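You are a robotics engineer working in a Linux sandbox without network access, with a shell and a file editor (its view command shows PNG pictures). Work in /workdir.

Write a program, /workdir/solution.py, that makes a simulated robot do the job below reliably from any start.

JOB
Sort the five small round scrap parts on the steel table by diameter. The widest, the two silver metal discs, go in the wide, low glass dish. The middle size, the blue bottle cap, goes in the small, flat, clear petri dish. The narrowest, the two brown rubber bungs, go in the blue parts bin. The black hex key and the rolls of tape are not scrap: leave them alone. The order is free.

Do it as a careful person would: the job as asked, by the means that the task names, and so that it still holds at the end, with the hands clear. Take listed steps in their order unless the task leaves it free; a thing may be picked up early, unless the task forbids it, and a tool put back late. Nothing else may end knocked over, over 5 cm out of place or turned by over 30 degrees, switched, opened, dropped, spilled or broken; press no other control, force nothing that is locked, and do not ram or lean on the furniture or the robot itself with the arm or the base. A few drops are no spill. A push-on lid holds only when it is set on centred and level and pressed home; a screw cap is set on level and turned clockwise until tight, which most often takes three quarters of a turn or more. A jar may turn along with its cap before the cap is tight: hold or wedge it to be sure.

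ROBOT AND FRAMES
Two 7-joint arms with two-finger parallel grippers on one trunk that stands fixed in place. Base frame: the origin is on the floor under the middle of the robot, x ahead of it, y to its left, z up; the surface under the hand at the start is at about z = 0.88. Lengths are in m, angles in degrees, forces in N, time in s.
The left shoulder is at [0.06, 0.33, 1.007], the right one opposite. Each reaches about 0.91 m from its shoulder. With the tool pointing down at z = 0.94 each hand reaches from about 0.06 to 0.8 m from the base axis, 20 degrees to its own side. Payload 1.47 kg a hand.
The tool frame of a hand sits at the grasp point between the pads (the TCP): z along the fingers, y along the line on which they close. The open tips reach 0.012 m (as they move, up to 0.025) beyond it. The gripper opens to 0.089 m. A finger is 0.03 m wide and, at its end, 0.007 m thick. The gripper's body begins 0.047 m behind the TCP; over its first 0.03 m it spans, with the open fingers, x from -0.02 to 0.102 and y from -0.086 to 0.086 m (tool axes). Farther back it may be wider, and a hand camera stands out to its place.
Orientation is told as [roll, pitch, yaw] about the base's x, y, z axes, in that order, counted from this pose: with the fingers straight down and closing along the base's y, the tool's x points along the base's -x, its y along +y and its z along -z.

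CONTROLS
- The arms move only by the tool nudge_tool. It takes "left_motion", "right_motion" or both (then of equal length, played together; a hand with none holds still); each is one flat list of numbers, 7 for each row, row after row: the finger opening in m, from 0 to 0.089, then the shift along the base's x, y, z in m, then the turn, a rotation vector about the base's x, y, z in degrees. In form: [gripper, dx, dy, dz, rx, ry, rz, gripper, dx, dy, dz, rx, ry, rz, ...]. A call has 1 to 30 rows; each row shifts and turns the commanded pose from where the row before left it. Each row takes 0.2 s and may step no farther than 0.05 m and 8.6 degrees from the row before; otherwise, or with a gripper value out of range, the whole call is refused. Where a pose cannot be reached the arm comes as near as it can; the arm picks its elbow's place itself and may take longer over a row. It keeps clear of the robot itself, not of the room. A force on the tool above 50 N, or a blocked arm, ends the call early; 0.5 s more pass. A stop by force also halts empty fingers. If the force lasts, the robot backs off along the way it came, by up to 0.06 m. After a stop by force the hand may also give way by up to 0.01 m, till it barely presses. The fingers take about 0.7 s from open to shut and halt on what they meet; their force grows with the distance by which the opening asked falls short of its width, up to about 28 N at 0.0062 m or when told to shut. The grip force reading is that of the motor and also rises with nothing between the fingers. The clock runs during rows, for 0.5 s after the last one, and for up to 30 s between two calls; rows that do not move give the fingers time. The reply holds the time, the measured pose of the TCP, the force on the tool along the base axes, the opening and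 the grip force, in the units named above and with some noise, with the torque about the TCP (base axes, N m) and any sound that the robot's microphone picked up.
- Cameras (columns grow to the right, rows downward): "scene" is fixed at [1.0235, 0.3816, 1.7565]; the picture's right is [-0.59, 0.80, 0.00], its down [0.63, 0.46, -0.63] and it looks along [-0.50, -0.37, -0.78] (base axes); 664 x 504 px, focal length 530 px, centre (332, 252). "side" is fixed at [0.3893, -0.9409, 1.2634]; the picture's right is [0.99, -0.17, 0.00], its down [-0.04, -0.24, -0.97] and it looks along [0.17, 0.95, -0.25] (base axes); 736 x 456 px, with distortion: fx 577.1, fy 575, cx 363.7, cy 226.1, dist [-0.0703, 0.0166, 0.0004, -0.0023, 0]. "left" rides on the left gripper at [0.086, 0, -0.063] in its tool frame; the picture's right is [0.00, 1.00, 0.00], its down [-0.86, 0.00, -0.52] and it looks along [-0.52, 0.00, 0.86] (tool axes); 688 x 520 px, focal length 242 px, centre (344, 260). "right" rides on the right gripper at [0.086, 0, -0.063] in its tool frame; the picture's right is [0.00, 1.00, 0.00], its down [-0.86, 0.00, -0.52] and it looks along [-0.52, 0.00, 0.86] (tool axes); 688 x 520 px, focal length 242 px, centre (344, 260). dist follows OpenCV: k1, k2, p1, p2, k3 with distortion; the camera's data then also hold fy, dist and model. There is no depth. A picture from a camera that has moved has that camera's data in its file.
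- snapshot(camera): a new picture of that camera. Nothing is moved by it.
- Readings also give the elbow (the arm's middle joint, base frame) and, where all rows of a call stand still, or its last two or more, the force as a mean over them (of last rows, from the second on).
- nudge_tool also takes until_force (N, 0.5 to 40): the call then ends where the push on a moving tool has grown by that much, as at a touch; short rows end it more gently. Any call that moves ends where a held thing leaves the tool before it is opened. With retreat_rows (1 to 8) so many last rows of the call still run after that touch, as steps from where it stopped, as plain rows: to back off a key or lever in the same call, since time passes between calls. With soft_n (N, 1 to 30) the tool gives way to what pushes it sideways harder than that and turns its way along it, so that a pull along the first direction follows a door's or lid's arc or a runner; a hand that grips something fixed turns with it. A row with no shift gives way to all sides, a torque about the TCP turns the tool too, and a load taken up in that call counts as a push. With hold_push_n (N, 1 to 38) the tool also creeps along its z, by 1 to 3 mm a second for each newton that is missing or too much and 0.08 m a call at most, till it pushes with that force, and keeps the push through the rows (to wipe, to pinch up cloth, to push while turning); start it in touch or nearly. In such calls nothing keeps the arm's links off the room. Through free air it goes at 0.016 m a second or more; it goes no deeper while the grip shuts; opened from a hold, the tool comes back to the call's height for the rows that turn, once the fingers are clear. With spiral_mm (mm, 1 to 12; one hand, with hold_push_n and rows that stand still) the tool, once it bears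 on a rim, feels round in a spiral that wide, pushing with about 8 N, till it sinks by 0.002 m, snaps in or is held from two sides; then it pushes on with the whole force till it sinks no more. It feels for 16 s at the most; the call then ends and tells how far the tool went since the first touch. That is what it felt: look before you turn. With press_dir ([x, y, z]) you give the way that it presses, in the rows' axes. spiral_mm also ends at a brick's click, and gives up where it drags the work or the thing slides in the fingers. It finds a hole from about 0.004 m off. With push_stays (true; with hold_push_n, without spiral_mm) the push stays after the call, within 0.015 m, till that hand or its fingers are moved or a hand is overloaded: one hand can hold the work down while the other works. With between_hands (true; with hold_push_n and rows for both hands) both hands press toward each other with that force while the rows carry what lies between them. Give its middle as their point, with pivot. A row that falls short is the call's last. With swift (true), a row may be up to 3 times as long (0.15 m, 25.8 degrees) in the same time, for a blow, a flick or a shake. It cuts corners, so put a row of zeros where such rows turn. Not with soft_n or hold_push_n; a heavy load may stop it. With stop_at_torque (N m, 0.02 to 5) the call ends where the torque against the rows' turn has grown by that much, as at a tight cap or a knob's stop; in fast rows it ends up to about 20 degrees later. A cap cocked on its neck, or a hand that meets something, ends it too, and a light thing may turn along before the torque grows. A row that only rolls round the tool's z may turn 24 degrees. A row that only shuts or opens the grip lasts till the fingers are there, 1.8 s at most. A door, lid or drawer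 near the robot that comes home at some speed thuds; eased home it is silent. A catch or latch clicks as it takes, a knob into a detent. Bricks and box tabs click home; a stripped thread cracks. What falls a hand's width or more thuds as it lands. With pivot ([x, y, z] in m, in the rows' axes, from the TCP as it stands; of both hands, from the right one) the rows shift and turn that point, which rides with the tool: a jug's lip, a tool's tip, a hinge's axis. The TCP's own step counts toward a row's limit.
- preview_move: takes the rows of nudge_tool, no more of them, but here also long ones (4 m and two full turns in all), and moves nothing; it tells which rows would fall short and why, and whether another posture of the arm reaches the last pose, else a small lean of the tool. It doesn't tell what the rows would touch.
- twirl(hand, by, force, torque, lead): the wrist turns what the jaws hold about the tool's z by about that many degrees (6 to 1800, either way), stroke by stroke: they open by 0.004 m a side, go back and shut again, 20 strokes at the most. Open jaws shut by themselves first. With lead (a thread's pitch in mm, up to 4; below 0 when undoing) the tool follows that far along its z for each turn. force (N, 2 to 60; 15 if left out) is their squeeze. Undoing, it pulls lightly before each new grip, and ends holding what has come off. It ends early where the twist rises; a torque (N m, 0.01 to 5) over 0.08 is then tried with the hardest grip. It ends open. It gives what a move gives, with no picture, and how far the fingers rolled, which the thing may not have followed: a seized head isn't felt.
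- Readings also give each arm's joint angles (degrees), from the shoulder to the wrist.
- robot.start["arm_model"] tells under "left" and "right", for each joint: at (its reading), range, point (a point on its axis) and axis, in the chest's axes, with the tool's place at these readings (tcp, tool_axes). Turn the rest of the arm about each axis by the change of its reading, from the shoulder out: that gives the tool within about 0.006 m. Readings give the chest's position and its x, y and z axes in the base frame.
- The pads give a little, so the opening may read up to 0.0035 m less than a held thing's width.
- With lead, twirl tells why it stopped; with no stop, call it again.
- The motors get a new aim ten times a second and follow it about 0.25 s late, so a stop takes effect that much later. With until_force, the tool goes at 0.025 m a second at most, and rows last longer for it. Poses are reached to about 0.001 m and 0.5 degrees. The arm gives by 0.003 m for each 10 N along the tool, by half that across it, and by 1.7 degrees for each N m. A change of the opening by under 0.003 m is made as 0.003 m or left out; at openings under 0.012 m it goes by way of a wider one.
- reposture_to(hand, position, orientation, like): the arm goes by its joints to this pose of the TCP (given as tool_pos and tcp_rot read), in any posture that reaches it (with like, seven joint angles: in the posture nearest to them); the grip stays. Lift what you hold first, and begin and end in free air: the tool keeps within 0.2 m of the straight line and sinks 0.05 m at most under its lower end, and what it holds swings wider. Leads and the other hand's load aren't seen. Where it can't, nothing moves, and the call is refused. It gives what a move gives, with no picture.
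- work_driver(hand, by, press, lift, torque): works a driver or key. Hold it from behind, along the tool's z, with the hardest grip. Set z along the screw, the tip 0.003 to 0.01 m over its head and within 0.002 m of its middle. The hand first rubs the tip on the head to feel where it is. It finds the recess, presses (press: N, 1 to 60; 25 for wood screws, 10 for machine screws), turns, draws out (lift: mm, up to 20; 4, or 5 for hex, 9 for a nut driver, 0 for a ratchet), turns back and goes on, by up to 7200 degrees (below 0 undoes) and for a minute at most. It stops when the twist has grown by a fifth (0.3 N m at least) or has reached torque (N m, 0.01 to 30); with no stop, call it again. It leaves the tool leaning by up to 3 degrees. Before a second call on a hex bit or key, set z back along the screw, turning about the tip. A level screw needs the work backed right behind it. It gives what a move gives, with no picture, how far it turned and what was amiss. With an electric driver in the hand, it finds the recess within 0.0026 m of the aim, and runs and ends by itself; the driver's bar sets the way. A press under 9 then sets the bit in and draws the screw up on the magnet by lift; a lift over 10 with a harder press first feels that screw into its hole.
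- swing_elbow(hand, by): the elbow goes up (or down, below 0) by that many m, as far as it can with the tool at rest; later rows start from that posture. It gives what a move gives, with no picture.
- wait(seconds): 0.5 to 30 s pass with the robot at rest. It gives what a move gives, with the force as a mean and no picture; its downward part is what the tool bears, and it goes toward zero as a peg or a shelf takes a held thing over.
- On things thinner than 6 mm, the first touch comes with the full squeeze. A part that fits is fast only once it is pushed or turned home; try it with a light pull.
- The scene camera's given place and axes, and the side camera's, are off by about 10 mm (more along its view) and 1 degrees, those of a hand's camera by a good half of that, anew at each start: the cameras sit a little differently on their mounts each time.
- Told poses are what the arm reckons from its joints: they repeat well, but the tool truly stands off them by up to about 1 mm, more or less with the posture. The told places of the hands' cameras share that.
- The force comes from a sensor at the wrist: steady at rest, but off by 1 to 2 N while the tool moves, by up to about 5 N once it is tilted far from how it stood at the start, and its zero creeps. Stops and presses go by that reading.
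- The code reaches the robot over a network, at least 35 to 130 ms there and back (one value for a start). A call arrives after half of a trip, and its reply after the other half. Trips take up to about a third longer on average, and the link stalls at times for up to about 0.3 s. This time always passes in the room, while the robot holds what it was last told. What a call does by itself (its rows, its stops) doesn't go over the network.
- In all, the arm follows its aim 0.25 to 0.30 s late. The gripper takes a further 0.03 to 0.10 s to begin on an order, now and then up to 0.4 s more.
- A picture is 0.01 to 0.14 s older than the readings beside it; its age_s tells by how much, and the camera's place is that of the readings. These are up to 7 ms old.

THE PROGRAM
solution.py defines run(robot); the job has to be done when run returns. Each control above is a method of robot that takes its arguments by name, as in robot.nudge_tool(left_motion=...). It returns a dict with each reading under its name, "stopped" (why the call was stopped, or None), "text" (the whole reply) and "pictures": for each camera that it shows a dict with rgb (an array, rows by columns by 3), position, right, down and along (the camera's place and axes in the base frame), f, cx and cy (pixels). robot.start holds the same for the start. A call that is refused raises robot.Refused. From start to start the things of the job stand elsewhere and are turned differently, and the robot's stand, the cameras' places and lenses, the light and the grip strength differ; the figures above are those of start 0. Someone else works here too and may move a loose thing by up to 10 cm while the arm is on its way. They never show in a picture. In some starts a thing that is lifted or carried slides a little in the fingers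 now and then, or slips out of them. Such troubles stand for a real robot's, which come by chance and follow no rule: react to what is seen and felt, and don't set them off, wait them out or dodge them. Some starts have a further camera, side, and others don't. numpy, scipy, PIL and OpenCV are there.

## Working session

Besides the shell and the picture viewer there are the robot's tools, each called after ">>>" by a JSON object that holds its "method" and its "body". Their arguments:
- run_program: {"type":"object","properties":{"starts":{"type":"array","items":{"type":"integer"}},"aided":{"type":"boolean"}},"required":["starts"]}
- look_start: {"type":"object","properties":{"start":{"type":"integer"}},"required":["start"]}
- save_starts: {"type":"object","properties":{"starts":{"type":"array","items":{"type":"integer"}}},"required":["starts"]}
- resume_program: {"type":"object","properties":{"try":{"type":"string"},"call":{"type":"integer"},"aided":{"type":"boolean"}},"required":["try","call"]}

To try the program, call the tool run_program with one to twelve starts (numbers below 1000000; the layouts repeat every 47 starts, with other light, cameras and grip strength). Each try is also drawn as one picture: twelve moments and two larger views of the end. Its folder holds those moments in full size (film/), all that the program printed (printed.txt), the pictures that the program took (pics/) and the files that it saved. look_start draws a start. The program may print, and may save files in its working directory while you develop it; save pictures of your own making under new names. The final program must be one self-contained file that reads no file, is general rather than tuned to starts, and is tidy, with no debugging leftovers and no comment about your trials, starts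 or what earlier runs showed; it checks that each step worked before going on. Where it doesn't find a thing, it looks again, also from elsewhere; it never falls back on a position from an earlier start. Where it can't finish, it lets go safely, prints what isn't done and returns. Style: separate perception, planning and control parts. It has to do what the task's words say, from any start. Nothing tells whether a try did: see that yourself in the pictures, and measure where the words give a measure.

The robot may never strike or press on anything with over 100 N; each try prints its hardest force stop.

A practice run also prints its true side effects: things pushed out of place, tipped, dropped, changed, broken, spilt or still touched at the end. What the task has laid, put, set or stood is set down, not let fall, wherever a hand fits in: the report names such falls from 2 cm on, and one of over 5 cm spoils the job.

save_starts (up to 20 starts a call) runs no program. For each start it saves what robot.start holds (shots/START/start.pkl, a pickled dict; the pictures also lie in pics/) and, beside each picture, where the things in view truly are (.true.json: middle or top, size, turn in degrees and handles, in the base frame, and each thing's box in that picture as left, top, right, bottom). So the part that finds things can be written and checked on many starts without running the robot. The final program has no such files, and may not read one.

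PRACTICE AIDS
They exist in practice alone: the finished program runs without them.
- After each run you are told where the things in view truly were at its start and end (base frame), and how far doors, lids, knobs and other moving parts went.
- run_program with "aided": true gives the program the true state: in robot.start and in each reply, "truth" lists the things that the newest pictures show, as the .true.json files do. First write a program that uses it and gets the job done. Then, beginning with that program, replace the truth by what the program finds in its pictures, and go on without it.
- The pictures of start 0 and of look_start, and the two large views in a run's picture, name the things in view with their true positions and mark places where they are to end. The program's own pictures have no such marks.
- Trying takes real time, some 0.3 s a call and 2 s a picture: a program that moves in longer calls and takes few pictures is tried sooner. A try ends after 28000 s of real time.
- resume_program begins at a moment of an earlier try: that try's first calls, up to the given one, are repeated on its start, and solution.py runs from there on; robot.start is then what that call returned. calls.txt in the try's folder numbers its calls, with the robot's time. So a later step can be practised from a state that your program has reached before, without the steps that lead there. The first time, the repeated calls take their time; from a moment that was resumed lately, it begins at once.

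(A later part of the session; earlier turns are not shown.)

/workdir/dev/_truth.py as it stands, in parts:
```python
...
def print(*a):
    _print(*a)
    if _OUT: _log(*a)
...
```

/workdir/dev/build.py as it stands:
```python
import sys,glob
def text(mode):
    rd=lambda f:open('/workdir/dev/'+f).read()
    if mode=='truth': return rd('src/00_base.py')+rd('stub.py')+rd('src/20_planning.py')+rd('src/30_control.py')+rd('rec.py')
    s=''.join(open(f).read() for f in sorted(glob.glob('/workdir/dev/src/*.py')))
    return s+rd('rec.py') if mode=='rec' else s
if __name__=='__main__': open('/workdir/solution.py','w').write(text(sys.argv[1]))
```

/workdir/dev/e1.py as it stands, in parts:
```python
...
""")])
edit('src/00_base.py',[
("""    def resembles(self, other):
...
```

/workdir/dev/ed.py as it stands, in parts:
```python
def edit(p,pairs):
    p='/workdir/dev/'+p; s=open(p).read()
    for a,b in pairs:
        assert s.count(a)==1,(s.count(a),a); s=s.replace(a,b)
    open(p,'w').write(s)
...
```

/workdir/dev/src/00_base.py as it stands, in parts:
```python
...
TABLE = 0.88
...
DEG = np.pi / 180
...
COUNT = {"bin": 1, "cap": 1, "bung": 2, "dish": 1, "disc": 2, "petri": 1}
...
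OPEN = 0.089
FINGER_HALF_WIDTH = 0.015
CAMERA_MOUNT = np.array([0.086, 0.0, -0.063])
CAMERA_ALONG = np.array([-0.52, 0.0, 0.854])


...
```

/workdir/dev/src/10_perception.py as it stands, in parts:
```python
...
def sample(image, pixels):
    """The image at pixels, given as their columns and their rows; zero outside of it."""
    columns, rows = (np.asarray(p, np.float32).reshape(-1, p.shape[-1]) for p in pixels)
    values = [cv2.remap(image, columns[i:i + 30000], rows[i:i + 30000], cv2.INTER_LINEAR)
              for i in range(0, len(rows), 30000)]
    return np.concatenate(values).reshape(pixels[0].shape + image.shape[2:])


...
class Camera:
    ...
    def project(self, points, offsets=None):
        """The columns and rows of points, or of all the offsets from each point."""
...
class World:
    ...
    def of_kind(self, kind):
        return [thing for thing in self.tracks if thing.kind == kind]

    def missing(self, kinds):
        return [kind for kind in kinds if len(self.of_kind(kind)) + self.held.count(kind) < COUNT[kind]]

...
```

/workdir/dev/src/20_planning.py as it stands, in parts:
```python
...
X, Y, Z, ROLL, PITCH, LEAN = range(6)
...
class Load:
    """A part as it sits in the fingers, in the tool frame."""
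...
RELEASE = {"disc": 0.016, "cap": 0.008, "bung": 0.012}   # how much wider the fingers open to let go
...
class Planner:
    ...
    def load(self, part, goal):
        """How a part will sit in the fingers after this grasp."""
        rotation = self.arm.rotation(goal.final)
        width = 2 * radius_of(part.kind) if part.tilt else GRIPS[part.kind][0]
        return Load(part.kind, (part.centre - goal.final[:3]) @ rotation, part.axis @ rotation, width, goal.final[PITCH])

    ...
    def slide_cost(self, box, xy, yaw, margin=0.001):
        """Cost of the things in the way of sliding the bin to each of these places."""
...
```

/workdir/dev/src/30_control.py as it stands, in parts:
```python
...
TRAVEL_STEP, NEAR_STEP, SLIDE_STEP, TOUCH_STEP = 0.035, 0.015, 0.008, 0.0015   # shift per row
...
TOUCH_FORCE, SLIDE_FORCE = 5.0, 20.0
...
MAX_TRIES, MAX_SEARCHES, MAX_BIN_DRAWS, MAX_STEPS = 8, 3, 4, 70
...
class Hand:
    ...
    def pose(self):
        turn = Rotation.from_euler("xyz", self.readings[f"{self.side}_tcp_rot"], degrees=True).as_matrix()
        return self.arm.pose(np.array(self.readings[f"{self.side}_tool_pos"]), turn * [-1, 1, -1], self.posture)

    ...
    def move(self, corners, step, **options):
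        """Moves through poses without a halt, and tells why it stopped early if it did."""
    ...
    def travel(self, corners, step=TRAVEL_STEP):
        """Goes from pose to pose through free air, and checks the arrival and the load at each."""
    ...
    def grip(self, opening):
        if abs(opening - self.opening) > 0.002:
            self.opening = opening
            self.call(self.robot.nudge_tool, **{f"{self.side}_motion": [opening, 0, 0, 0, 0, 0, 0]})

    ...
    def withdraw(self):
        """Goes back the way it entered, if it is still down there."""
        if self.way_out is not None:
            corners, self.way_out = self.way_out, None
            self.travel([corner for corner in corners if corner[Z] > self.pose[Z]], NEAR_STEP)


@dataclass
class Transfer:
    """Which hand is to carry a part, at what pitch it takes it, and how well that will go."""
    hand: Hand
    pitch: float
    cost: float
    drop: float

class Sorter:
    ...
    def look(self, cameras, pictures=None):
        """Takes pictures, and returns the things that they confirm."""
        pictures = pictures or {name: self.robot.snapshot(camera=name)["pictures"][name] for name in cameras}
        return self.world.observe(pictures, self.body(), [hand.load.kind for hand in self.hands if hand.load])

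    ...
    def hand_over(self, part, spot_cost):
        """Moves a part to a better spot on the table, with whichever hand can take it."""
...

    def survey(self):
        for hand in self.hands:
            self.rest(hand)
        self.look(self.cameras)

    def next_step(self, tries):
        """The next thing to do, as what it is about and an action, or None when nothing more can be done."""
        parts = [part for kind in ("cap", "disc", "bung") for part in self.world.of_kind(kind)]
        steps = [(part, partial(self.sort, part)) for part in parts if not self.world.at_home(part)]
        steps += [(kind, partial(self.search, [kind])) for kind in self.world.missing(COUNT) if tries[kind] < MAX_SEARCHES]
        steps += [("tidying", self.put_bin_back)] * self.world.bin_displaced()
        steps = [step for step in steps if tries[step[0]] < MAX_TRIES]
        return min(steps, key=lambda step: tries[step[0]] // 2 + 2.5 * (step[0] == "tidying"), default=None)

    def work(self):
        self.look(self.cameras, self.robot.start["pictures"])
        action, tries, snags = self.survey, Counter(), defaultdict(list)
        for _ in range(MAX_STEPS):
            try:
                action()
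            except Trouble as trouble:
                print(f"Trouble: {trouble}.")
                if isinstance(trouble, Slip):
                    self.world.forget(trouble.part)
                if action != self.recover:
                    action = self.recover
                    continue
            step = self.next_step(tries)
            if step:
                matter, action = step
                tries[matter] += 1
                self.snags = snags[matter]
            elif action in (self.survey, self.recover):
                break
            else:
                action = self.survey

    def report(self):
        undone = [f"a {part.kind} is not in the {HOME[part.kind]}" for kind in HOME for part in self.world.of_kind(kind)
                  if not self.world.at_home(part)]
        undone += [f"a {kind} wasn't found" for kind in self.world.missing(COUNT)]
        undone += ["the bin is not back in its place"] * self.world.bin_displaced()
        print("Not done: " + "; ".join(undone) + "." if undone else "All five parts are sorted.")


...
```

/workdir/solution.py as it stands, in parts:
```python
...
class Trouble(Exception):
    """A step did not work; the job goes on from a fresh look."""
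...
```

```bash
cd /workdir/dev; sed -n 401,760p src/20_planning.py
```

```text
        poses = np.repeat(final[:, None], len(heights), 1)
        poses[..., :2] += way[:, None, :2] * np.maximum(heights - LAST_STRETCH, 0)[:, None]
        poses[..., Z] += heights
        poses[..., ROLL] += wrap(self.arm.bearing(final)[:, None] - self.arm.bearing(poses))
        clearance = self.hand_clearance(poses, spheres, table=False)
        free = (heights + drop[:, None] >= rise - 1e-6) & (clearance > TRAVEL_MARGIN + 0.008)
        level, rows = free.argmax(1), np.arange(len(final))
        on_way = np.arange(len(heights)) <= level[:, None]
        cost = tightness(np.where(on_way, clearance, 1).min(1), TOUCH_MARGIN, TOUCH_COMFORT)
        cost += BLOCKED * (~free.any(1) | (self.arm.stretch(poses[rows, level]) > WRIST_REACH))
        return poses[rows, level], cost + 2 * heights[level]

    def with_postures(self, goals, spheres):
        """Those goals that the whole arm can take, each with its best posture, cheapest first."""
        if not goals:
            return []
        swivels = np.radians([0, -25, 25, -55, 55, -90, 90, -125, 125])
        many = [goal for goal in goals for _ in swivels]
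        postures = self.arm.postures(np.array([goal.final for goal in many]), np.tile(swivels, len(goals)))
        cost, postures = self.approach_cost(postures, many, spheres, backward=True)
        cost = cost.reshape(len(goals), -1) + 0.3 * swivels ** 2
        postures = postures.reshape(len(goals), -1, 7)
        goals = [replace(goal, cost=goal.cost + c.min(), posture=q[c.argmin()], entry_cost=c.min())
                 for goal, c, q in zip(goals, cost, postures)]
        return sorted((goal for goal in goals if goal.cost < BLOCKED), key=lambda goal: goal.cost)

    def grasps(self, part, pitches=PITCHES):
        """Goals for taking a part; the fingers close level and stay off its support."""
        width, tip_height, grip_height = GRIPS[part.kind]
        middle = part.centre
        if part.tilt:
            width, tip_height = 2 * radius_of(part.kind), 0.005
            if part.kind == "disc":
                middle = middle - 0.007 * part.axis
            grip_height = max(middle[Z] - part.floor, 0.015)
        lying = 0 < part.tilt < np.pi
        bearing = self.arm.bearing(middle)

        def realise(settings):
            roll, pitch = settings[:, 0], settings[:, 1] * (np.abs(settings[:, 1]) > 4 * DEG)
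            sine, cosine = np.sin(np.abs(pitch)) + 1e-9, np.cos(pitch)
            # The part's axis is to halve the pad's level chord at the height of the grip.
            rise = min(grip_height - tip_height, 0.009)
            chord = (-rise * sine / cosine + np.minimum(rise * cosine / sine, 2 * FINGER_HALF_WIDTH / cosine
                                                        - rise * sine / cosine)) / 2
            ahead = np.where(pitch < 0, -1, 1) * (FINGER_HALF_WIDTH * cosine - tip_reach(width) * sine - chord)
            final = np.zeros((len(settings), 6))
            final[:, :2] = middle[:2] + ahead[:, None] * np.stack([np.cos(bearing + roll), np.sin(bearing + roll)], 1)
            final[:, Z] = part.floor + tip_height + tip_reach(width) * cosine + FINGER_HALF_WIDTH * sine
            final[:, ROLL], final[:, PITCH] = roll + wrap(bearing - self.arm.bearing(final)), pitch
            cost = 2.5 * pitch ** 2 + 0.5 * np.abs(pitch) + self.table_cost(final, spheres, part.floor)
            if lying:
                cost += np.minimum(80 * np.sin(bearing + roll - part.yaw) ** 2, 12)
            return final, cost, np.zeros(len(settings))

        goals = []
        for extra, penalty in ((0.026, 0.0), (0.016, 1.0)):
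            if not goals or goals[0].cost > 2.5:
                gap = min(width + extra, OPEN)
                spheres = hand_spheres(gap)
                low, high = (-MAX_ROLL, pitches[0], 0), (MAX_ROLL, pitches[1], 1)
                found = self.search(realise, low, high, gap, spheres, 0.07, 1500)
                goals = sorted(goals + [replace(g, cost=g.cost + penalty) for g in found], key=lambda g: g.cost)
        return goals

    def table_cost(self, poses, spheres, floor):
        """Cost of the hand coming near the floor under it; the fingertips may come nearest."""
        heights = poses[:, Z, None] + self.arm.rotation(poses)[:, 2] @ spheres[:, :3].T - spheres[:, 3] - floor
        tips = spheres[:, 3] < 0.007
        return (tightness(heights[:, ~tips].min(1), 0.005, TOUCH_COMFORT)
                + tightness(heights[:, tips].min(1), 0.002, 0.004))

    def load(self, part, goal):
        """How a part will sit in the fingers after this grasp."""
        rotation = self.arm.rotation(goal.final)
        width = 2 * radius_of(part.kind) if part.tilt else GRIPS[part.kind][0]
        return Load(part.kind, (part.centre - goal.final[:3]) @ rotation, part.axis @ rotation, width, goal.final[PITCH])

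    def places(self, load, middle, half, floor, rise, spot_cost, tilt_limit, max_drop=0.0):
        """Goals for setting a load down within `half` of `middle`, on a floor at that height."""
        gap = load.width + RELEASE[load.kind]
        hand = hand_spheres(gap)
        spheres = np.vstack([hand, load.spheres()])

        def realise(settings):
            x, y, drop, roll, pitch, lean = settings[:, :6].T
            drop = np.maximum(drop, 0)
            final = np.stack([x, y, np.zeros_like(x), roll, pitch, lean], 1)
            rotation, bearing = self.arm.rotation(final), self.arm.bearing(final)
            final[:, Z] = floor + drop + depth_below_centre(load.kind, rotation[:, 2] @ load.axis)
            final[:, :3] -= rotation @ load.centre
            final[:, ROLL] += wrap(bearing - self.arm.bearing(final))
            tilt = np.hypot(pitch - load.pitch, lean)
            cost = spot_cost(settings[:, :2]) + 2 * (drop > 0) + 250 * drop + self.table_cost(final, hand, floor)
            return final, cost + 0.5 * tilt + 2 * (tilt / tilt_limit) ** 2 + 0.5 * pitch ** 2, drop

        lean = tilt_limit * 0.7 if tilt_limit > 30 * DEG else 0.0
        low = (*(middle - half), -max_drop / 2, -MAX_ROLL, max(load.pitch - tilt_limit, -55 * DEG), -lean, 0)
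        high = (*(middle + half), max_drop, MAX_ROLL, min(load.pitch + tilt_limit, 68 * DEG), lean, 1)
        if max_drop:
            return self.search(realise, low, high, gap, spheres, rise, 12000, (0.14, 0.1, 0.07, 0.05, 0.03, 0.02, 0.01))
        return self.search(realise, low, high, gap, spheres, rise, 3000)

    def places_in(self, load, container):
        """Goals for setting a load down in a container, away from its walls. The first disc leaves room beside it."""
        radius, across = radius_of(load.kind), rotation_z(self.arm.bearing(container.xy))[:2, Y]
        first_disc = container.kind == "dish" and not container.contents(self.obstacles.things)

        def spot_cost(xy):
            crowding = first_disc * ramp(np.abs((xy - container.xy) @ across), radius + 0.007, 0.0)
            return tightness(container.inset(xy) - radius, 0.006, 0.018) + 12 * crowding

        half = 0.0 if container.kind == "petri" else radius_of(container.kind) - radius - 0.01
        return self.places(load, container.xy, half, TABLE + FLOOR,
                           max(height_of(container.kind) + 0.02, 0.07), spot_cost, SET_TILT[load.kind],
                           0.09 if container.kind == "bin" else 0.0)

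    def spots(self, load, area, spot_cost):
        """Goals for setting a load down on free table among the points of `area`."""
        hull = Delaunay(area, qhull_options="QJ")

        def total_cost(xy):
            probes = np.column_stack([xy, np.full(len(xy), TABLE + 0.005), np.full(len(xy), radius_of(load.kind))])
            covered = [thing.inset(xy) > -0.01 for thing in self.obstacles.things if thing.kind in WALL]
            return (tightness(self.obstacles.clearance(probes[:, None], table=False), 0.015, 0.07) + spot_cost(xy)
                    + BLOCKED * np.any([hull.find_simplex(xy) < 0, *covered], axis=0))

        low, high = area.min(0), area.max(0)
        return self.places(load, (low + high) / 2, (high - low) / 2, TABLE, 0.07, total_cost,
                           min(SET_TILT[load.kind], 6 * DEG))

    def standing_goals(self, poses, costs, spheres):
        """Goals for staying at one of these poses in free air."""
        costs = costs + tightness(self.hand_clearance(poses, spheres), 0.03, 0.06)
        costs += tightness(WRIST_REACH - self.arm.stretch(poses), 0, 0.03)
        order = np.argsort(costs + np.minimum(self.link_cost(self.arm.postures(poses, np.zeros(len(poses)))), 5))
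        goals = [Goal(poses[i], poses[i], OPEN, costs[i]) for i in order[:16] if costs[i] < BLOCKED]
        return self.with_postures(goals, spheres)

    def rests(self, toward, spheres):
        """Goals for waiting high up, best on the arm's own side, with the camera on the table."""
        bearing = self.arm.mirror * np.clip(self.arm.mirror * self.arm.bearing(toward), -5 * DEG, 100 * DEG)
        options = np.array(list(itertools.product((0.39, 0.33, 0.45), (0, -0.3, 0.3, -0.6, 0.6), (0.47, 0.53, 0.41),
                                                  np.radians([50, 35, 20]), (1.0, 0.4))))
        reach, turn, height, pitch, facing = options.T
        roll = facing * np.clip(wrap(self.arm.bearing(toward) - bearing - turn), -0.7, 0.7)
        poses = np.column_stack([self.arm.shoulder[X] + reach * np.cos(bearing + turn),
                                 self.arm.shoulder[Y] + reach * np.sin(bearing + turn), TABLE + height,
                                 roll, pitch, np.zeros(len(roll))])
        return self.standing_goals(poses, np.abs(options - options[0]) @ [5, 2, 6, 1.5, 0.3], spheres)

    def views(self, xy, spheres):
        """Goals for looking closely at a place on the table, as steeply as the arm can."""
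        options = itertools.product((0.17, 0.24, 0.32), np.radians([0, -60, 60, -130, 130]), np.radians([10, 30, 50]))
        distance, roll, pitch = np.array(list(options)).T
        poses = np.column_stack([np.tile([*xy, TABLE], (len(roll), 1)), roll, pitch, np.zeros(len(roll))])
        bearing = self.arm.bearing(poses)
        poses[:, :3] -= distance[:, None] * self.arm.rotation(poses)[..., 2]
        poses[:, ROLL] += wrap(bearing - self.arm.bearing(poses))
        return self.standing_goals(poses, 4 * distance + 2 * pitch + 0.2 * np.abs(roll - self.pose[ROLL]), spheres)

    # ---- sliding the bin, where it stands too far off for a hand to get down into it

    def slide_cost(self, box, xy, yaw, margin=0.001):
        """Cost of the things in the way of sliding the bin to each of these places."""
        corners = np.array([(-1, -1), (1, -1), (1, 1), (-1, 1), (-1, -1)]) * BIN_HALF
        outline = np.array([sphere for a, b in zip(corners, corners[1:])
                            for sphere in chain((*a, 0.004), (*b, 0.004), 0.0, 0.02)[1:]])
        shares = np.linspace(0, 1, 9)
        places = box.xy + (xy - box.xy)[:, None] * shares[:, None]
        places = np.concatenate([places, np.full((*places.shape[:2], 1), TABLE)], -1)
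        turns = rotation_z((box.yaw + np.outer(wrap(yaw - box.yaw), shares)).ravel()).reshape(len(xy), -1, 3, 3)
        others = self.obstacles.without(box, *box.contents(self.obstacles.things))
        clearance = others.clearance(carry_spheres(outline, places, turns)[..., None, :], table=False)
        clearance[clearance >= clearance[:, :1] - 0.001] = 1.0
        return tightness(clearance.min((1, 2)), margin, 0.035)

    def bin_places(self, box, settings, cost, margin, spacing):
        """The best few of the (x, y, yaw) settings to which the bin has a free way."""
        keep = np.concatenate([np.argsort(cost)[:1000], np.argsort(cost)[1000:9000:8]])
        settings, cost = settings[keep], cost[keep] + self.slide_cost(box, settings[keep, :2], settings[keep, 2], margin)
        order = self.varied(np.argsort(cost), np.column_stack([settings * [1, 1, 0.12], cost]), spacing, 6)
        return [replace(box, xy=settings[i, :2], yaw=settings[i, 2]) for i in order if cost[i] < BLOCKED]

    def bin_places_in_reach(self, box, shoulders, parts):
        """Places where an arm can get down into the bin and that leave room round the parts, the best first."""
        changes = self.random.uniform(-1, 1, (30000, 3)) * (0.17, 0.17, 50 * DEG)
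        settings = changes + [*box.xy, box.yaw]
        offset = settings[:, None, :2] - shoulders[:, :2]
        crosswise = np.cos(np.arctan2(offset[..., Y], offset[..., X]) - settings[:, 2:]) ** 2
        too_far = (np.linalg.norm(offset, axis=-1) + 0.1 * crosswise).min(1) - 0.79
        cost = 70 * np.maximum(too_far, 0) + 10 * np.linalg.norm(changes[:, :2], axis=1) + np.abs(changes[:, 2])
        for part in parts:
            offset = np.einsum("na,nab->nb", part.xy - settings[:, :2], rotation_z(settings[:, 2])[:, :2, :2])
            cost += 30 * np.maximum(0.10 - box_distance(offset, (0, 0), BIN_HALF), 0)
        return self.bin_places(box, settings, cost, 0.012, 0.03)

    def bin_places_near(self, box, place):
        """Places for the bin at or next to the given one."""
        changes = self.random.normal(size=(1000, 3)) * (0.008, 0.008, 3 * DEG)
        changes[0] = 0
        cost = 300 * np.linalg.norm(changes * [1, 1, 0.12], axis=1)
        return self.bin_places(box, changes + [*place.xy, place.yaw], cost, 0.001, 0.008)

    def slid(self, poses, box, target, share=1.0):
        """Where poses that ride with the bin are after a share of its slide to the target."""
        turn = share * wrap(target.yaw - box.yaw)
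        moved = poses.copy()
        moved[..., :2] = box.xy + share * (target.xy - box.xy) + (poses[..., :2] - box.xy) @ rotation_z(turn)[:2, :2].T
        moved[..., ROLL] += turn + wrap(self.arm.bearing(poses) - self.arm.bearing(moved))
        return moved

    def slide_path(self, goal, box, target):
        return np.array([self.slid(goal.final, box, target, share) for share in np.linspace(0, 1, 7)])

    def bin_holds(self, box, target):
        """Goals for pinching the bin's rim so that it can be slid to the target and let go there."""
        spheres = hand_spheres(BIN_HOLD_GAP)

        def realise(settings):
            choice, along, pitch = settings[:, :3].T
            choice = np.minimum(choice.astype(int), 2 * len(BIN_HOLDS) - 1)
            x, y, direction, half = BIN_HOLDS[choice // 2].T
            local = np.stack([x + along * half * np.cos(direction), y + along * half * np.sin(direction)], 1)
            direction = direction + box.yaw + np.pi * (choice % 2)
            final = np.zeros((len(settings), 6))
            final[:, :2] = box.xy + local @ rotation_z(box.yaw)[:2, :2].T
            final[:, Z], final[:, PITCH] = TABLE + BIN_HEIGHT - 0.022, pitch
            final[:, ROLL] = wrap(direction - self.arm.bearing(final))
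            final[:, :3] -= tip_reach(0.005) * self.arm.rotation(final)[..., 2]
            final[:, ROLL] = wrap(direction - self.arm.bearing(final))
            end = self.slid(final, box, target)
            cost = pitch ** 2 + 0.5 * along ** 2 + 0.5 * (choice >= 4)
            cost += tightness(WRIST_REACH - self.arm.stretch(end), 0.005, 0.03)
            cost += BLOCKED * (np.maximum(np.abs(final[:, ROLL]), np.abs(end[:, ROLL])) > MAX_ROLL)
            return final, cost, np.zeros(len(settings))

        goals = self.search(realise, (0, -1, -50 * DEG, 0.75), (2 * len(BIN_HOLDS), 1, 70 * DEG, 1),
                            BIN_HOLD_GAP, spheres, 0.05, 3000)
        if not goals:
            return []
        paths = np.array([resample(np.vstack([goal.approach(), self.slide_path(goal, box, target),
                                              self.slid(goal.approach()[::-1], box, target)]), 30) for goal in goals])
        postures, failed = self.arm.follow(np.array([goal.posture for goal in goals]), paths)
        others = self.without(box)
        clear = (others.link_cost(postures).max(1) < 6) & (others.hand_clearance(paths, spheres).min(1) > LINK_MARGIN)
        return [goal for goal, fits in zip(goals, clear & ~failed.any(1)) if fits]

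    # ---- routes

    def candidate_paths(self, hover, detours):
        """Paths from the present pose: straight, and over the top at several heights, or by random detours."""
        paths = [np.array([self.pose, hover])]
        low, top = sorted((self.pose[Z], hover[Z]))
        for level in (top, top + 0.04, top + 0.09, top + 0.16, (low + top) / 2, low + 0.06):
            ends = [self.arm.pulled_in(np.array([*pose[:2], level, *pose[3:]])) if level > pose[Z] else pose
                    for pose in (self.pose, hover)]
            paths.append(np.array([self.pose, *ends, hover]))
        if abs(hover[ROLL] - self.pose[ROLL]) > 50 * DEG:   # rolled with the fingers down, the wrist stays over the tool
            ends = [self.pose + share * (hover - self.pose) for share in (0.25, 0.75)]
            ends = [np.array([*end[:2], top, pose[ROLL], 0, 0]) for end, pose in zip(ends, (self.pose, hover))]
            paths.append(np.array([self.pose, *map(self.arm.pulled_in, ends), hover]))
        if self.loaded and hover[Z] > self.pose[Z] + 0.02:   # a load stays low till it has to rise
            for share in (0.3, 0.45, 0.6, 0.75):
                via = self.pose + share * (hover - self.pose)
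                ends = [self.arm.pulled_in(np.array([*via[:2], level, *via[3:]])) for level in (low, top)]
                paths.append(np.array([self.pose, *ends, hover]))
        if not detours:
            return paths
        detoured = []
        for index in self.random.integers(1, len(paths), detours):
            path = paths[index]
            via = path[1] + self.random.uniform(0.1, 0.9) * (path[2] - path[1])
            via += self.random.normal(size=6) * (0.12, 0.12, 0.05, 0.2, 0.15, 0)
            detoured.append(np.insert(path, 2, self.arm.pulled_in(via), axis=0))
        return detoured

    def route(self, goals, spheres, entry_cost=None, may_swing=True):
        """The best route to one of the goals, or None.

        `spheres` is the hand as it travels; `entry_cost` judges the way on from the hover, like approach_cost.
        """
        entry_cost = entry_cost or partial(self.approach_cost, spheres=spheres)
        best = None
        for first, detours in ((0, 0), (0, 25), (3, 0), (6, 0), (3, 25), (9, 0), (0, 80)):
            options = [(goal, path) for goal in goals[first:first + 3]
                       for path in self.candidate_paths(goal.hover, detours)]
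            route = options and self.best_route(options, spheres, entry_cost, may_swing)
            if route and (not best or route.cost < best.cost):
                best = route
            if best and (detours or first or best.cost < goals[0].cost + 2.5):
                break
        return best

    def best_route(self, options, spheres, entry_cost, may_swing):
        """The cheapest of the (goal, path) options, with a swing of the elbow on the way if that helps."""
        shares = np.linspace(0, 1, 40)
        paths = np.array([resample(corners, len(shares)) for _, corners in options])
        lengths = np.array([path_progress(corners)[-1] for _, corners in options])
        leaving = np.outer(lengths, shares) < 0.15

        def along(clearance, margin, comfort, now, leaving):
            """Cost at each sample. A tight spot in which the arm already stands may be left."""
            excused = leaving & (clearance > now - 0.003)
            return tightness(np.where(excused, np.maximum(clearance, margin + 0.002), clearance), margin, comfort)

        hand = self.hand_clearance(paths, spheres)
        base = along(hand, TRAVEL_MARGIN, TRAVEL_COMFORT, hand[0, 0], leaving).max(1) + 1.5 * lengths
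        base += [goal.cost - goal.entry_cost + 0.05 * len(corners) for goal, corners in options]
        if self.loaded:
            falls = lengths * self.obstacles.room.fall_cost(paths).mean(1)
            base += falls - falls.min()
        index = np.argsort(base)[:20]
        index = index[base[index] < BLOCKED]
        if not len(index):
            return None
        links_now = self.link_checks(self.posture[None])[0][0]

        def arm_costs(index, postures, poses):
            """The postures along poses, the arm's cost at each, and the cost of the last one at the goal."""
            postures, failed = self.arm.follow(postures, poses)
            clearance, trespass = self.link_checks(postures)
            cost = along(clearance, LINK_MARGIN, LINK_COMFORT, links_now, leaving[index]) + trespass
            cost += 6 * np.maximum(self.arm.whirl(postures) - 0.17, 0)
            goals = [options[i][0] for i in index]
            planned = np.array([goal.posture for goal in goals])
            strain = 10 * np.sum((self.arm.elbow(postures[:, -1]) - self.arm.elbow(planned)) ** 2, axis=1)
            entry = entry_cost(postures[:, -1], goals)[0]
            return postures, cost + BLOCKED * (failed & ~leaving[index]), entry + strain

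        postures, way_cost, end_cost = arm_costs(index, np.tile(self.posture, (len(index), 1)), paths[index])
        total = base[index] + way_cost.max(1) + end_cost
        route = Route(options[index[total.argmin()]][0], total.min(), options[index[total.argmin()]][1])
        so_far = np.maximum.accumulate(way_cost, axis=1)
        stops = [(k, sample) for k in range(len(index)) for sample in (0, 8, 16, 24, 32, 39)
                 if hand[index[k], sample] > SWING_MARGIN and so_far[k, sample] < BLOCKED][:12]
        if may_swing and stops and (way_cost.max(1) + end_cost)[total.argmin()] > options[0][0].entry_cost + 1.2:
            k, sample = np.repeat(np.array(stops), 2, axis=0).T
            swings, failed = self.arm.swings(postures[k, sample], paths[index[k], sample], np.tile([-1, 1], len(stops)))
            swing_cost = self.link_cost(swings, min(2 * LINK_MARGIN, links_now))
            swing_cost = np.maximum.accumulate(swing_cost + BLOCKED * failed, axis=1)
            row, step = np.nonzero((swing_cost < BLOCKED) & (np.arange(swings.shape[1]) % 2 == 1))
            k, sample = k[row], sample[row]
            if len(row):
                rest = paths[index[k][:, None], np.maximum(np.arange(len(shares)), sample[:, None])]
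                _, way_cost, end_cost = arm_costs(index[k], swings[row, step], rest)
                way_cost = np.max([way_cost.max(1), so_far[k, sample], swing_cost[row, step]], axis=0)
                total = base[index[k]] + way_cost + end_cost + 0.6 + 0.03 * step
                best = total.argmin()
                if total[best] < route.cost:
                    (goal, corners), pose = options[index[k[best]]], rest[best, 0]
                    passed = path_progress(corners) < lengths[index[k[best]]] * shares[sample[best]]
                    route = Route(goal, total[best], np.vstack([corners[passed], pose]),
                                  swings[row[best], :step[best] + 1], np.vstack([pose, corners[~passed]]))
        return route if route.cost < BLOCKED else None
```

```bash
cd /workdir/dev; rm -rf src_bak5; cp -r src src_bak5; for f in src/*.py; do awk -v f=$f 'length>120{print f":"NR": "length": "$0}' $f; done; python - <<'E'
import ast,re,sys
sys.path.insert(0,'.')
import build
s=build.text('clean'); t=ast.parse(s)
names=set()
for n in ast.walk(t):
    if isinstance(n,(ast.FunctionDef,ast.ClassDef)): names.add(n.name)
    if isinstance(n,ast.Name) and isinstance(n.ctx,ast.Store): names.add(n.id)
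    if isinstance(n,ast.Attribute) and isinstance(n.ctx,ast.Store): names.add(n.attr)
    if isinstance(n,ast.alias): names.add(n.asname or n.name)
    if isinstance(n,ast.arg): names.add(n.arg)
loads={n.id for n in ast.walk(t) if isinstance(n,ast.Name) and isinstance(n.ctx,ast.Load)}|{n.attr for n in ast.walk(t) if isinstance(n,ast.Attribute) and isinstance(n.ctx,ast.Load)}
print('never loaded',sorted(names-loads))
for f in ast.walk(t):
    if isinstance(f,ast.FunctionDef):
        st={n.id for n in ast.walk(f) if isinstance(n,ast.Name) and isinstance(n.ctx,ast.Store)}|{a.arg for a in f.args.args}
        ld={n.id for n in ast.walk(f) if isinstance(n,ast.Name) and isinstance(n.ctx,ast.Load)}
        u=st-ld-{'_','self','cls'}
        if u: print(f.name,u)
print(len(s.splitlines()))
E
python -m pyflakes --version 2>&1 | head -1
```

```text
src/10_perception.py:24: 124:     """Whether a thing of this radius may stand at these places: about within reach, and neither in nor behind the robot."""
src/10_perception.py:198: 126:         bluish, reddish = (blue - np.maximum(red, green)) / self.brightness, (red - np.maximum(blue, green)) / self.brightness
src/10_perception.py:238: 126:             inner, outer = (sample(self.smooth, self.camera.project(centres, size * strokes.mean(1))) for size in (0.85, 1.2))
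src/10_perception.py:629: 122:         refuted = sum(other.kind == thing.kind and np.linalg.norm(other.xy - thing.xy) < 0.02 for other in self.dismissed)
src/20_planning.py:477: 121:         return Load(part.kind, (part.centre - goal.final[:3]) @ rotation, part.axis @ rotation, width, goal.final[PITCH])
src/20_planning.py:581: 121:         settings, cost = settings[keep], cost[keep] + self.slide_cost(box, settings[keep, :2], settings[keep, 2], margin)
src/20_planning.py:659: 121:         if abs(hover[ROLL] - self.pose[ROLL]) > 50 * DEG:   # rolled with the fingers down, the wrist stays over the tool
src/30_control.py:470: 122:             self.hand_over(part, lambda xy: 20 * np.maximum(np.linalg.norm(xy - hand.arm.shoulder[:2], axis=1) - 0.62, 0))
src/30_control.py:493: 123:         steps += [(kind, partial(self.search, [kind])) for kind in self.world.missing(COUNT) if tries[kind] < MAX_SEARCHES]
never loaded ['CAMERA_ALONG', 'CAMERA_MOUNT', '_', '__post_init__', 'run']
2173
python3.13: No module named pyflakes
```

```bash
cd /workdir; grep -l Traceback runs/*/printed.txt | tail; cat dev/ed.py; sed -n 1,200p dev/fake.py
```

```text
def edit(p,pairs):
    p='/workdir/dev/'+p; s=open(p).read()
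    for a,b in pairs:
        assert s.count(a)==1,(s.count(a),a); s=s.replace(a,b)
    open(p,'w').write(s)
def between(p,a,b,new):
    p='/workdir/dev/'+p; s=open(p).read(); assert s.count(a)==1,(s.count(a),a); i=s.index(a); j=s.index(b,i) if b else len(s); open(p,'w').write(s[:i]+new+s[j:])
# kinematic stand-in for the robot, for logic tests with the true state
from common import *; import build,sys,copy,time,io,contextlib
G={}; exec(compile(build.text('truth'),'/workdir/dev/_truth.py','exec'),G); open('/workdir/dev/_truth.py','w').write(build.text('truth'))
S=type('S',(),G); Rot=G['Rotation']
class Fake:
    fake=True
    class Refused(Exception): pass
    def __init__(s,n):
        s.start=load(n); s.T=copy.deepcopy(truth(n)); s.start['truth']=s.T; s.A={h:G['Arm'](s.start,h) for h in G['SIDES']}
        s.q={h:np.radians(s.start[h+'_joint angles']) for h in s.A}; s.gap={h:.089 for h in s.A}; s.held={h:None for h in s.A}; s.t=0; s.cl=G['TrueClutter'](s.T); s.worst=1; s.post=1; s.rack=1; s.bottle=1
        s.b0=copy.deepcopy([t for t in s.T if t['name']=='parts bin'][0])
    def reply(s):
        r=dict(stopped=None,text='',time=s.t)
        for h,A in s.A.items():
            p,R,_=A.tool(s.q[h][None]); r[h+'_tool_pos']=p[0].round(4).tolist(); r[h+'_tcp_rot']=Rot.from_matrix(R[0]*[-1,1,-1]).as_euler('xyz',degrees=True); r[h+'_joint angles']=np.degrees(s.q[h]); r[h+'_finger_gap']=s.gap[h]; r[h+'_wrist_force']=0
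        return r
    def snapshot(s,camera): return dict(pictures={camera:dict(rgb=np.zeros((2,2,3),np.uint8))},truth=s.T)
    def carry(s,h):
        if s.held[h]:
            t,c,y=s.held[h]; p,R,_=s.A[h].tool(s.q[h][None]); t['centre']=(p[0]+R[0]@c).tolist(); t['foot_top_z'][0]=t['centre'][2]-t['size'][2]/2
            if t['name']=='parts bin':
                v=R[0]@y; t['yaw']=np.degrees(np.arctan2(v[1],v[0]))
                for u,cc in s.inbin: u['centre']=(p[0]+R[0]@cc).tolist()
    def reposture_to(s,hand,position,orientation,like): s.q[hand]=np.radians(like); s.t+=1.5; s.carry(hand); return s.reply()
    def nudge_tool(s,left_motion=None,right_motion=None,**k):
        h='left' if left_motion else 'right'; A=s.A[h]; rows=np.reshape(left_motion or right_motion,(-1,7)); p,R,_=A.tool(s.q[h][None]); p,R=p[0],R[0]
        assert len(rows)<=30 and np.linalg.norm(rows[:,1:4],axis=1).max()<=.05 and np.linalg.norm(rows[:,4:],axis=1).max()<=8.6
        for r in rows:
            p=p+r[1:4]; R=Rot.from_rotvec(r[4:],degrees=True).as_matrix()@R; s.t+=.2
            s.q[h]=A.solve(s.q[h][None],A.pose(p,R,s.q[h])[None],5)[0][0]; s.carry(h)
            sp=np.vstack([A.links(s.q[h][None])[0],G['carry_spheres'](G['hand_spheres'](s.gap[h]),p,R)]); s.worst=min(s.worst,(s.cl.distance(sp[:,:3])-sp[:,3]).min()); P=(sp[:,:2]-s.cl.o)@s.cl.R; bd=G['box_distance']; s.post=min(s.post,(bd(P,(.16,-.62),(.02,.02))-sp[:,3]).min()); s.rack=min(s.rack,(bd(P,(-.29,-.9),(.47,.3))-sp[:,3])[sp[:,2]>1.2].min(initial=1)); s.bottle=min(s.bottle,(bd(np.c_[np.linalg.norm(P-[.58,-.32],axis=1),sp[:,2]-.88],(0,0),(.05,.32))-sp[:,3]).min())
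        g=rows[-1,0]
        if g==0 and not s.held[h] and s.gap[h]>0:
            s.gap[h]=0
            for t in s.T:
                kd=G['KIND'].get(t['name'])
                if kd in G['HOME'] and np.linalg.norm(p-t['centre'])<.045 or kd=='bin' and p[2]>.97 and np.linalg.norm(p-t['centre'])<.17:
                    s.held[h]=(t,(t['centre']-p)@R,G['rotation_z'](np.radians(t['yaw']))[:,0]@R); s.gap[h]=G['GRIPS'][kd][0] if kd!='bin' else .003
                    if kd=='bin': s.inbin=[(u,(u['centre']-p)@R) for u in s.T if u.get('in') and u['name']=='rubber bung']
                    break
        elif g>0:
            if s.held[h]:
                t=s.held[h][0]; t['in']=True; s.falls.append(round((t['foot_top_z'][0]-.883)*1000)); t['foot_top_z'][0]=.88; t['centre'][2]=.88+t['size'][2]/2
            s.held[h]=None; s.gap[h]=g
        s.t+=.5
        if sys.argv[1]=='v': print('      post %.3f rack %.3f clut %.3f'%(s.post,s.rack,s.worst)); s.post=s.rack=s.worst=1
        return s.reply()
for n in map(int,sys.argv[2:]):
    f=Fake(n); f.falls=[]; t0=time.time(); buf=io.StringIO()
    if sys.argv[1]=='v': G['run'](f)
    else:
        with contextlib.redirect_stdout(buf): G['run'](f)
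        L=buf.getvalue().split('\n'); open('/tmp/fake%d.txt'%n,'w').write(buf.getvalue())
        b=[t for t in f.T if t['name']=='parts bin'][0]
        print(n,'cpu %.0f t %.0f clut %.3f post %.3f rack %.3f bottle %.3f'%(time.time()-t0,f.t,f.worst,f.post,f.rack,f.bottle),'falls',f.falls,'bin %.3f'%np.linalg.norm(np.subtract(b['centre'],f.b0['centre'])),*['%s %d'%(k[:2],sum(l.startswith(k) for l in L)) for k in('swing','slide_bin','hand_over')],*list(dict.fromkeys(l for l in L if l.startswith(('Trouble','Not','Trace')))),flush=True)
```

```bash
cd /workdir/dev; python - <<'E'
from ed import *
edit('src/00_base.py',[('''CAMERA_MOUNT = np.array([0.086, 0.0, -0.063])
CAMERA_ALONG = np.array([-0.52, 0.0, 0.854])
''','')])
edit('src/10_perception.py',[
('"""Whether a thing of this radius may stand at these places: about within reach, and neither in nor behind the robot."""',
 '"""Whether a thing of this radius may stand at these places: about in reach, and not in or behind the robot."""'),
('''        bluish, reddish = (blue - np.maximum(red, green)) / self.brightness, (red - np.maximum(blue, green)) / self.brightness
''','''        bluish = (blue - np.maximum(red, green)) / self.brightness
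        reddish = (red - np.maximum(blue, green)) / self.brightness
'''),
('''            inner, outer = (sample(self.smooth, self.camera.project(centres, size * strokes.mean(1))) for size in (0.85, 1.2))
''','''            inner, outer = (sample(self.smooth, self.camera.project(centres, size * strokes.mean(1)))
                            for size in (0.85, 1.2))
'''),
('''        refuted = sum(other.kind == thing.kind and np.linalg.norm(other.xy - thing.xy) < 0.02 for other in self.dismissed)
''','''        refuted = sum(np.linalg.norm(other.xy - thing.xy) < 0.02
                      for other in self.dismissed if other.kind == thing.kind)
''')])
edit('src/20_planning.py',[
('''        return Load(part.kind, (part.centre - goal.final[:3]) @ rotation, part.axis @ rotation, width, goal.final[PITCH])
''','''        centre, axis = (part.centre - goal.final[:3]) @ rotation, part.axis @ rotation
        return Load(part.kind, centre, axis, width, goal.final[PITCH])
'''),
('''        settings, cost = settings[keep], cost[keep] + self.slide_cost(box, settings[keep, :2], settings[keep, 2], margin)
''','''        settings = settings[keep]
        cost = cost[keep] + self.slide_cost(box, settings[:, :2], settings[:, 2], margin)
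'''),
('''50 * DEG:   # rolled with the fingers down, the wrist stays over the tool''','''50 * DEG:   # rolling upright keeps the wrist over the tool''')])
edit('src/30_control.py',[
('''            self.hand_over(part, lambda xy: 20 * np.maximum(np.linalg.norm(xy - hand.arm.shoulder[:2], axis=1) - 0.62, 0))
''','''            shoulder = hand.arm.shoulder[:2]
            self.hand_over(part, lambda xy: 20 * np.maximum(np.linalg.norm(xy - shoulder, axis=1) - 0.62, 0))
'''),
('''        steps += [(kind, partial(self.search, [kind])) for kind in self.world.missing(COUNT) if tries[kind] < MAX_SEARCHES]
''','''        steps += [(kind, partial(self.search, [kind])) for kind in self.world.missing(COUNT)
                  if tries[kind] < MAX_SEARCHES]
'''),
('''            self.travel([corner for corner in corners if corner[Z] > self.pose[Z]], NEAR_STEP)
''','''            self.travel([corner for corner in corners if corner[Z] > self.pose[Z]], NEAR_STEP)

    def lower_and_release(self):
        """Sets the load on whatever is straight under it and goes up again. With nothing there it holds on."""
        start = self.pose
        if self.move([start + (TABLE - start[Z]) * np.eye(6)[Z]], NEAR_STEP, until_force=TOUCH_FORCE):
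            kind, self.load = self.load.kind, None
            self.grip(min(self.gap + RELEASE[kind], OPEN))
        self.move([start], NEAR_STEP)
'''),
('''    def survey(self):
''','''    def let_go(self):
        """The last resort for a load that no free way leads down from."""
        for hand in self.hands:
            if hand.load:
                hand.lower_and_release()
                self.look(self.cameras)

    def survey(self):
'''),
('''        parts = [part for kind in ("cap", "disc", "bung") for part in self.world.of_kind(kind)]
''','''        if any(hand.load for hand in self.hands):
            actions = (self.recover, self.recover, self.recover, self.let_go)
            return ("load", actions[tries["load"] % len(actions)]) if tries["load"] < MAX_TRIES else None
        parts = [part for kind in ("cap", "disc", "bung") for part in self.world.of_kind(kind)]
'''),
('''                action = self.survey

    def report(self):
''','''                action = self.survey
        self.let_go()

    def report(self):
'''),
('''        undone += [f"a {kind} wasn't found" for kind in self.world.missing(COUNT)]
''','''        undone += [f"a {kind} wasn't found" for kind in self.world.missing(COUNT)]
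        undone += [f"a {hand.load.kind} is still in the {hand.side} hand" for hand in self.hands if hand.load]
'''),
])
E
grep -n "CAMERA_MOUNT\|CAMERA_ALONG" *.py | grep -v "^_" | head; grep -n "touch\|Touch" /workdir/runs/016_start51/trace.txt | head -5; cat stub.py
```

```text
def ramp(value, low, high): return np.clip((value - low) / (high - low), 0, 1)
KIND={'blank flange':'disc','crystallising dish':'dish','cap':'cap','petri dish':'petri','rubber bung':'bung','parts bin':'bin'}
TRUTH=[]
class TrueClutter:
    def __init__(s,truth):
        cap=[t for t in truth if t['name']=='cap'][0]; y=cap['yaw']; R=rotation_z(np.radians(y))[:2,:2]; o=np.array(cap['centre'][:2])
        s.box=Thing('bin',o+R@[-.327,.357],np.radians(y-11)); s.cyl=[(o+R@[.345,.004],.062,.05),(o+R@[-.41,.52],.06,.31)]; s.o,s.R=o,R
    def shrink(s,c): pass
    def distance(s,P):
        d=box_distance(s.box.local(P),(0,0,0),(.08,.07,.35))
        for c,r,h in s.cyl:
            d=np.minimum(d,box_distance(np.c_[np.linalg.norm(P[:,:2]-c,axis=1),P[:,2]-.88],(0,0),(r,h)))
        return d
Clutter=None
class World:
    def __init__(s,p): s.things=[]; s.clutter=None; s.held=[]; s.spots=[]; s.touched=set(); s.bin_origin=None
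    def bin_displaced(s): return any(s.bin_origin and not b.near(s.bin_origin,.025,12*DEG) for b in s.of_kind('bin'))
    def observe(s,pictures,body,held):
        s.held=held; out=[]
        if s.clutter is None: s.clutter=TrueClutter(TRUTH)
        for t in TRUTH:
            if t['name'] not in KIND: continue
            k=KIND[t['name']]; xy=np.array(t['centre'][:2])
            if not .85<t['centre'][2]-t['size'][2]/2<.9: continue
            c=sorted([x for x in s.of_kind(k) if x not in out],key=lambda x:np.linalg.norm(x.xy-xy))
            if c and np.linalg.norm(c[0].xy-xy)<.02: x=c[0]
            elif s.missing([k]): x=Thing(k,xy); s.things.append(x)
            else:
                others=[np.array(u['centre'][:2]) for u in TRUTH if u['name']==t['name'] and u is not t]
                c=[x for x in c if all(np.linalg.norm(x.xy-o)>.02 for o in others)]
                if not c: continue
                x=c[0]; print('   MOVED',k,x.xy,xy)
            x.xy=xy; x.yaw=np.radians(t['yaw']) if k=='bin' else 0.; out.append(x)
            if t['tilt']>20 and k in HOME: print('   TILTED',t); x.tilt=min(REST_TILTS[k],key=lambda a:abs(a-np.radians(t['tilt']))); x.yaw=np.radians(t['yaw'])
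        if not s.spots: s.spots=[t.xy.copy() for t in s.things]
        return out
    def of_kind(s,k): return [t for t in s.things if t.kind==k]
    def missing(s,kinds): return [k for k in kinds if len(s.of_kind(k))+s.held.count(k)<COUNT[k]]
    def places_to_search(s,kinds): return s.spots
    def middle(s): return np.array([*np.mean(s.spots,0),TABLE])
    def area(s): return (np.array(s.spots)[:,None]+.02*np.array([(1,0),(0,1),(-1,0),(0,-1)])).reshape(-1,2)
    def forget(s,t): s.things=[x for x in s.things if x is not t]
    dismiss=forget
    def expect(s,t): s.things.append(t); s.held=[]
    def at_home(s,p): return any(c.inset(p.xy)>0 for c in s.of_kind(HOME[p.kind]))
    def expect_moved(s,box,shift,turn):
        s.bin_origin=s.bin_origin or replace(box)
        for t in s.things:
            if t is not box and box.inset(t.xy)>0: t.xy=box.xy+shift+rotation_z(turn)[:2,:2]@(t.xy-box.xy)
        box.xy=box.xy+shift; box.yaw+=turn
```

```bash
cd /workdir/runs; grep -h " F t" 016_start51/trace.txt | cut -c1-230 | head -24
```

```text
  #10 nudge r n7 g0.073 F t33 [0.4531, -0.0128, 0.9145] [26, 10, 14, 114, -2, 56, -10] gap 0.0727 F [0.1, 0.1, 0.0]  
  #16 nudge r n6 g0.000 F t43 [0.4825, -0.1147, 0.9246] [19, 3, 9, 120, -1, 56, -12] gap 0.0468 F [-0.1, -0.2, -0.3]  
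  #17 nudge r n7 g0.000 F t45 [0.4834, -0.1151, 0.919] [18, 4, 9, 121, -1, 55, -12] gap 0.0468 F [0.3, -0.2, 0.5] stopped in row 7 (right hand): the force on the tool changed by as much as was asked; the commanded pose now lies on
  #28 nudge l n7 g0.050 F t65 [0.6557, 0.294, 0.9164] [19, 40, -22, 70, 9, 84, -25] gap 0.05 F [0.2, -0.1, 0.5]  
  #35 nudge l n9 g0.000 F t77 [0.4796, 0.2187, 0.928] [31, -1, -12, 124, -8, 62, -51] gap 0.0232 F [-0.1, -0.3, -0.4]  
  #36 nudge l n7 g0.000 F t79 [0.481, 0.2192, 0.9207] [30, 0, -12, 124, -8, 61, -51] gap 0.0232 F [0.2, -0.7, 3.6]  
  #45 nudge l n7 g0.050 F t94 [0.6648, 0.169, 0.9136] [25, 34, -14, 80, 9, 68, -34] gap 0.0504 F [-0.2, -0.1, 0.2]  
  #52 nudge l n9 g0.000 F t107 [0.51, 0.1593, 0.9244] [30, 3, -10, 122, 3, 53, -29] gap 0.0236 F [-0.1, 0.1, -0.6]  
  #53 nudge l n7 g0.000 F t109 [0.5101, 0.1586, 0.9178] [30, 3, -10, 123, 3, 51, -30] gap 0.0236 F [-0.2, 0.1, 0.6] stopped in row 7 (left hand): the force on the tool changed by as much as was asked; the commanded pose now lies o
  #62 nudge l n5 g0.040 F t127 [0.8314, 0.1375, 1.0038] [21, 48, -13, 54, 10, 48, 0] gap 0.0403 F [0.1, 0.3, 0.1]  
  #64 nudge l n23 g0.000 F t136 [0.6797, 0.1237, 1.0041] [60, 28, -43, 90, -9, 50, 62] gap 0.0032 F [-0.8, 0.2, 0.3]  
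  #77 nudge l n7 g0.059 F t157 [0.6247, -0.1671, 0.9183] [50, 52, -17, 53, 14, 60, -2] gap 0.0589 F [0.0, 0.0, 0.0]  
  #85 nudge l n12 g0.000 F t175 [0.7715, 0.0344, 0.9312] [30, 48, -16, 63, 29, 48, -8] gap 0.0317 F [-0.1, 0.2, -0.3]  
  #86 nudge l n7 g0.000 F t177 [0.7724, 0.0347, 0.9256] [30, 48, -16, 63, 29, 47, -9] gap 0.0317 F [-1.1, 0.5, 3.7]  
  #95 nudge l n9 g0.059 F t195 [0.5564, 0.0451, 0.9157] [48, 24, -21, 96, 9, 62, -3] gap 0.0592 F [-0.1, 0.3, 0.4]  
  #111 nudge l n7 g0.059 F t224 [0.5122, 0.0068, 0.9152] [14, 21, 25, 101, -10, 61, -1] gap 0.0592 F [-0.3, 0.1, 0.4]  
  #119 nudge l n11 g0.000 F t241 [0.7596, 0.0835, 0.9465] [15, 45, 13, 62, -28, 58, 17] gap 0.0328 F [-0.4, -0.3, -0.2]  
  #127 nudge l n5 g0.040 F t255 [0.6823, 0.1231, 1.0034] [25, 23, 2, 90, -37, 55, 78] gap 0.0396 F [-0.2, 0.1, 0.2]  
  #129 nudge l n23 g0.000 F t262 [0.8315, 0.1371, 1.0029] [4, 46, 18, 60, -21, 43, 14] gap 0.0032 F [-0.4, 0.8, 0.5]  
```

```bash
cd /workdir/dev; python build.py rec; cat >> /workdir/solution.py <<'E'

_FAIL=[5]
def _inject(name):
    f=getattr(Sorter,name)
    def g(self,*a,**k):
        if _FAIL[0]>0:
            _FAIL[0]-=1; raise Trouble('injected '+name)
        return f(self,*a,**k)
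    setattr(Sorter,name,g)
_inject('put_home'); _inject('put_aside')
E
```

```text
(no output)
```

>>> {"method": "run_program", "body": {"starts": [54], "aided": true}}

```text
start 54: the program ran to its end; ended at 219 s after 124 calls; force stops 0; side effects: none; picture: runs/017_start54/film.png
truly, at the start (base frame, m): blank flange middle [0.65, 0.227, 0.89], turned -45.0 degrees; crystallising dish middle [0.491, 0.109, 0.922], turned -45.0 degrees; blank flange middle [0.659, 0.054, 0.89], turned 25.0 degrees; cap middle [0.453, -0.085, 0.893], turned -45.0 degrees; petri dish middle [0.482, -0.208, 0.887], turned 48.0 degrees; rubber bung middle [0.523, -0.052, 0.895], turned -118.0 degrees; parts bin middle [0.851, 0.026, 0.942], turned -34.0 degrees; rubber bung middle [0.597, -0.222, 0.895], turned -152.0 degrees; lab wipes box middle [0.474, 0.398, 1.051], turned -56.0 degrees
truly, at the end (base frame, m): blank flange middle [0.457, 0.1, 0.894], turned -51.0 degrees; crystallising dish middle [0.491, 0.109, 0.922], turned -45.0 degrees; blank flange middle [0.51, 0.142, 0.894], turned 73.0 degrees; cap middle [0.483, -0.209, 0.897], turned -49.0 degrees; petri dish middle [0.482, -0.209, 0.887], turned 48.0 degrees; rubber bung middle [0.784, -0.008, 0.901], turned -80.0 degrees; parts bin middle [0.851, 0.026, 0.942], turned -34.0 degrees; rubber bung middle [0.847, -0.001, 0.899], turned -174.0 degrees; grey spray bottle trigger middle [0.552, 0.549, 1.135], turned to -0.0 degrees (shut 0.0, open 20.0); lab wipes box middle [0.474, 0.398, 1.051], turned -56.0 degrees
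truly, parts that move: grey spray bottle trigger turns from 0 (shut) to 20 (open) degrees: -0 at the start, -0 to -0 on the way, -0 at the end
Trouble: injected put_home.
Trouble: injected put_aside.
Trouble: injected put_aside.
Trouble: injected put_aside.
Trouble: injected put_aside.
All five parts are sorted.
calls 124 t 219 cpu 41 take 6 look_closely 1 recover 4 swing 3
```

```bash
cd /workdir/dev; python build.py rec; python -c "
print([s+47*k for s,k in zip((1,2,3,5,6,9,10,13,16,19,20,25),(11,23,105,407,1009,88,5001,333,12000,64,777,20001))])
print([s+47*k for s,k in zip((26,27,28,29,30,31,33,34,15,17,18,24),(14,29,115,417,1019,98,5011,343,12010,74,787,20011))])"
```

```text
[518, 1083, 4938, 19134, 47429, 4145, 235057, 15664, 564016, 3027, 36539, 940072]
[684, 1390, 5433, 19628, 47923, 4637, 235550, 16155, 564485, 3495, 37007, 940541]
```

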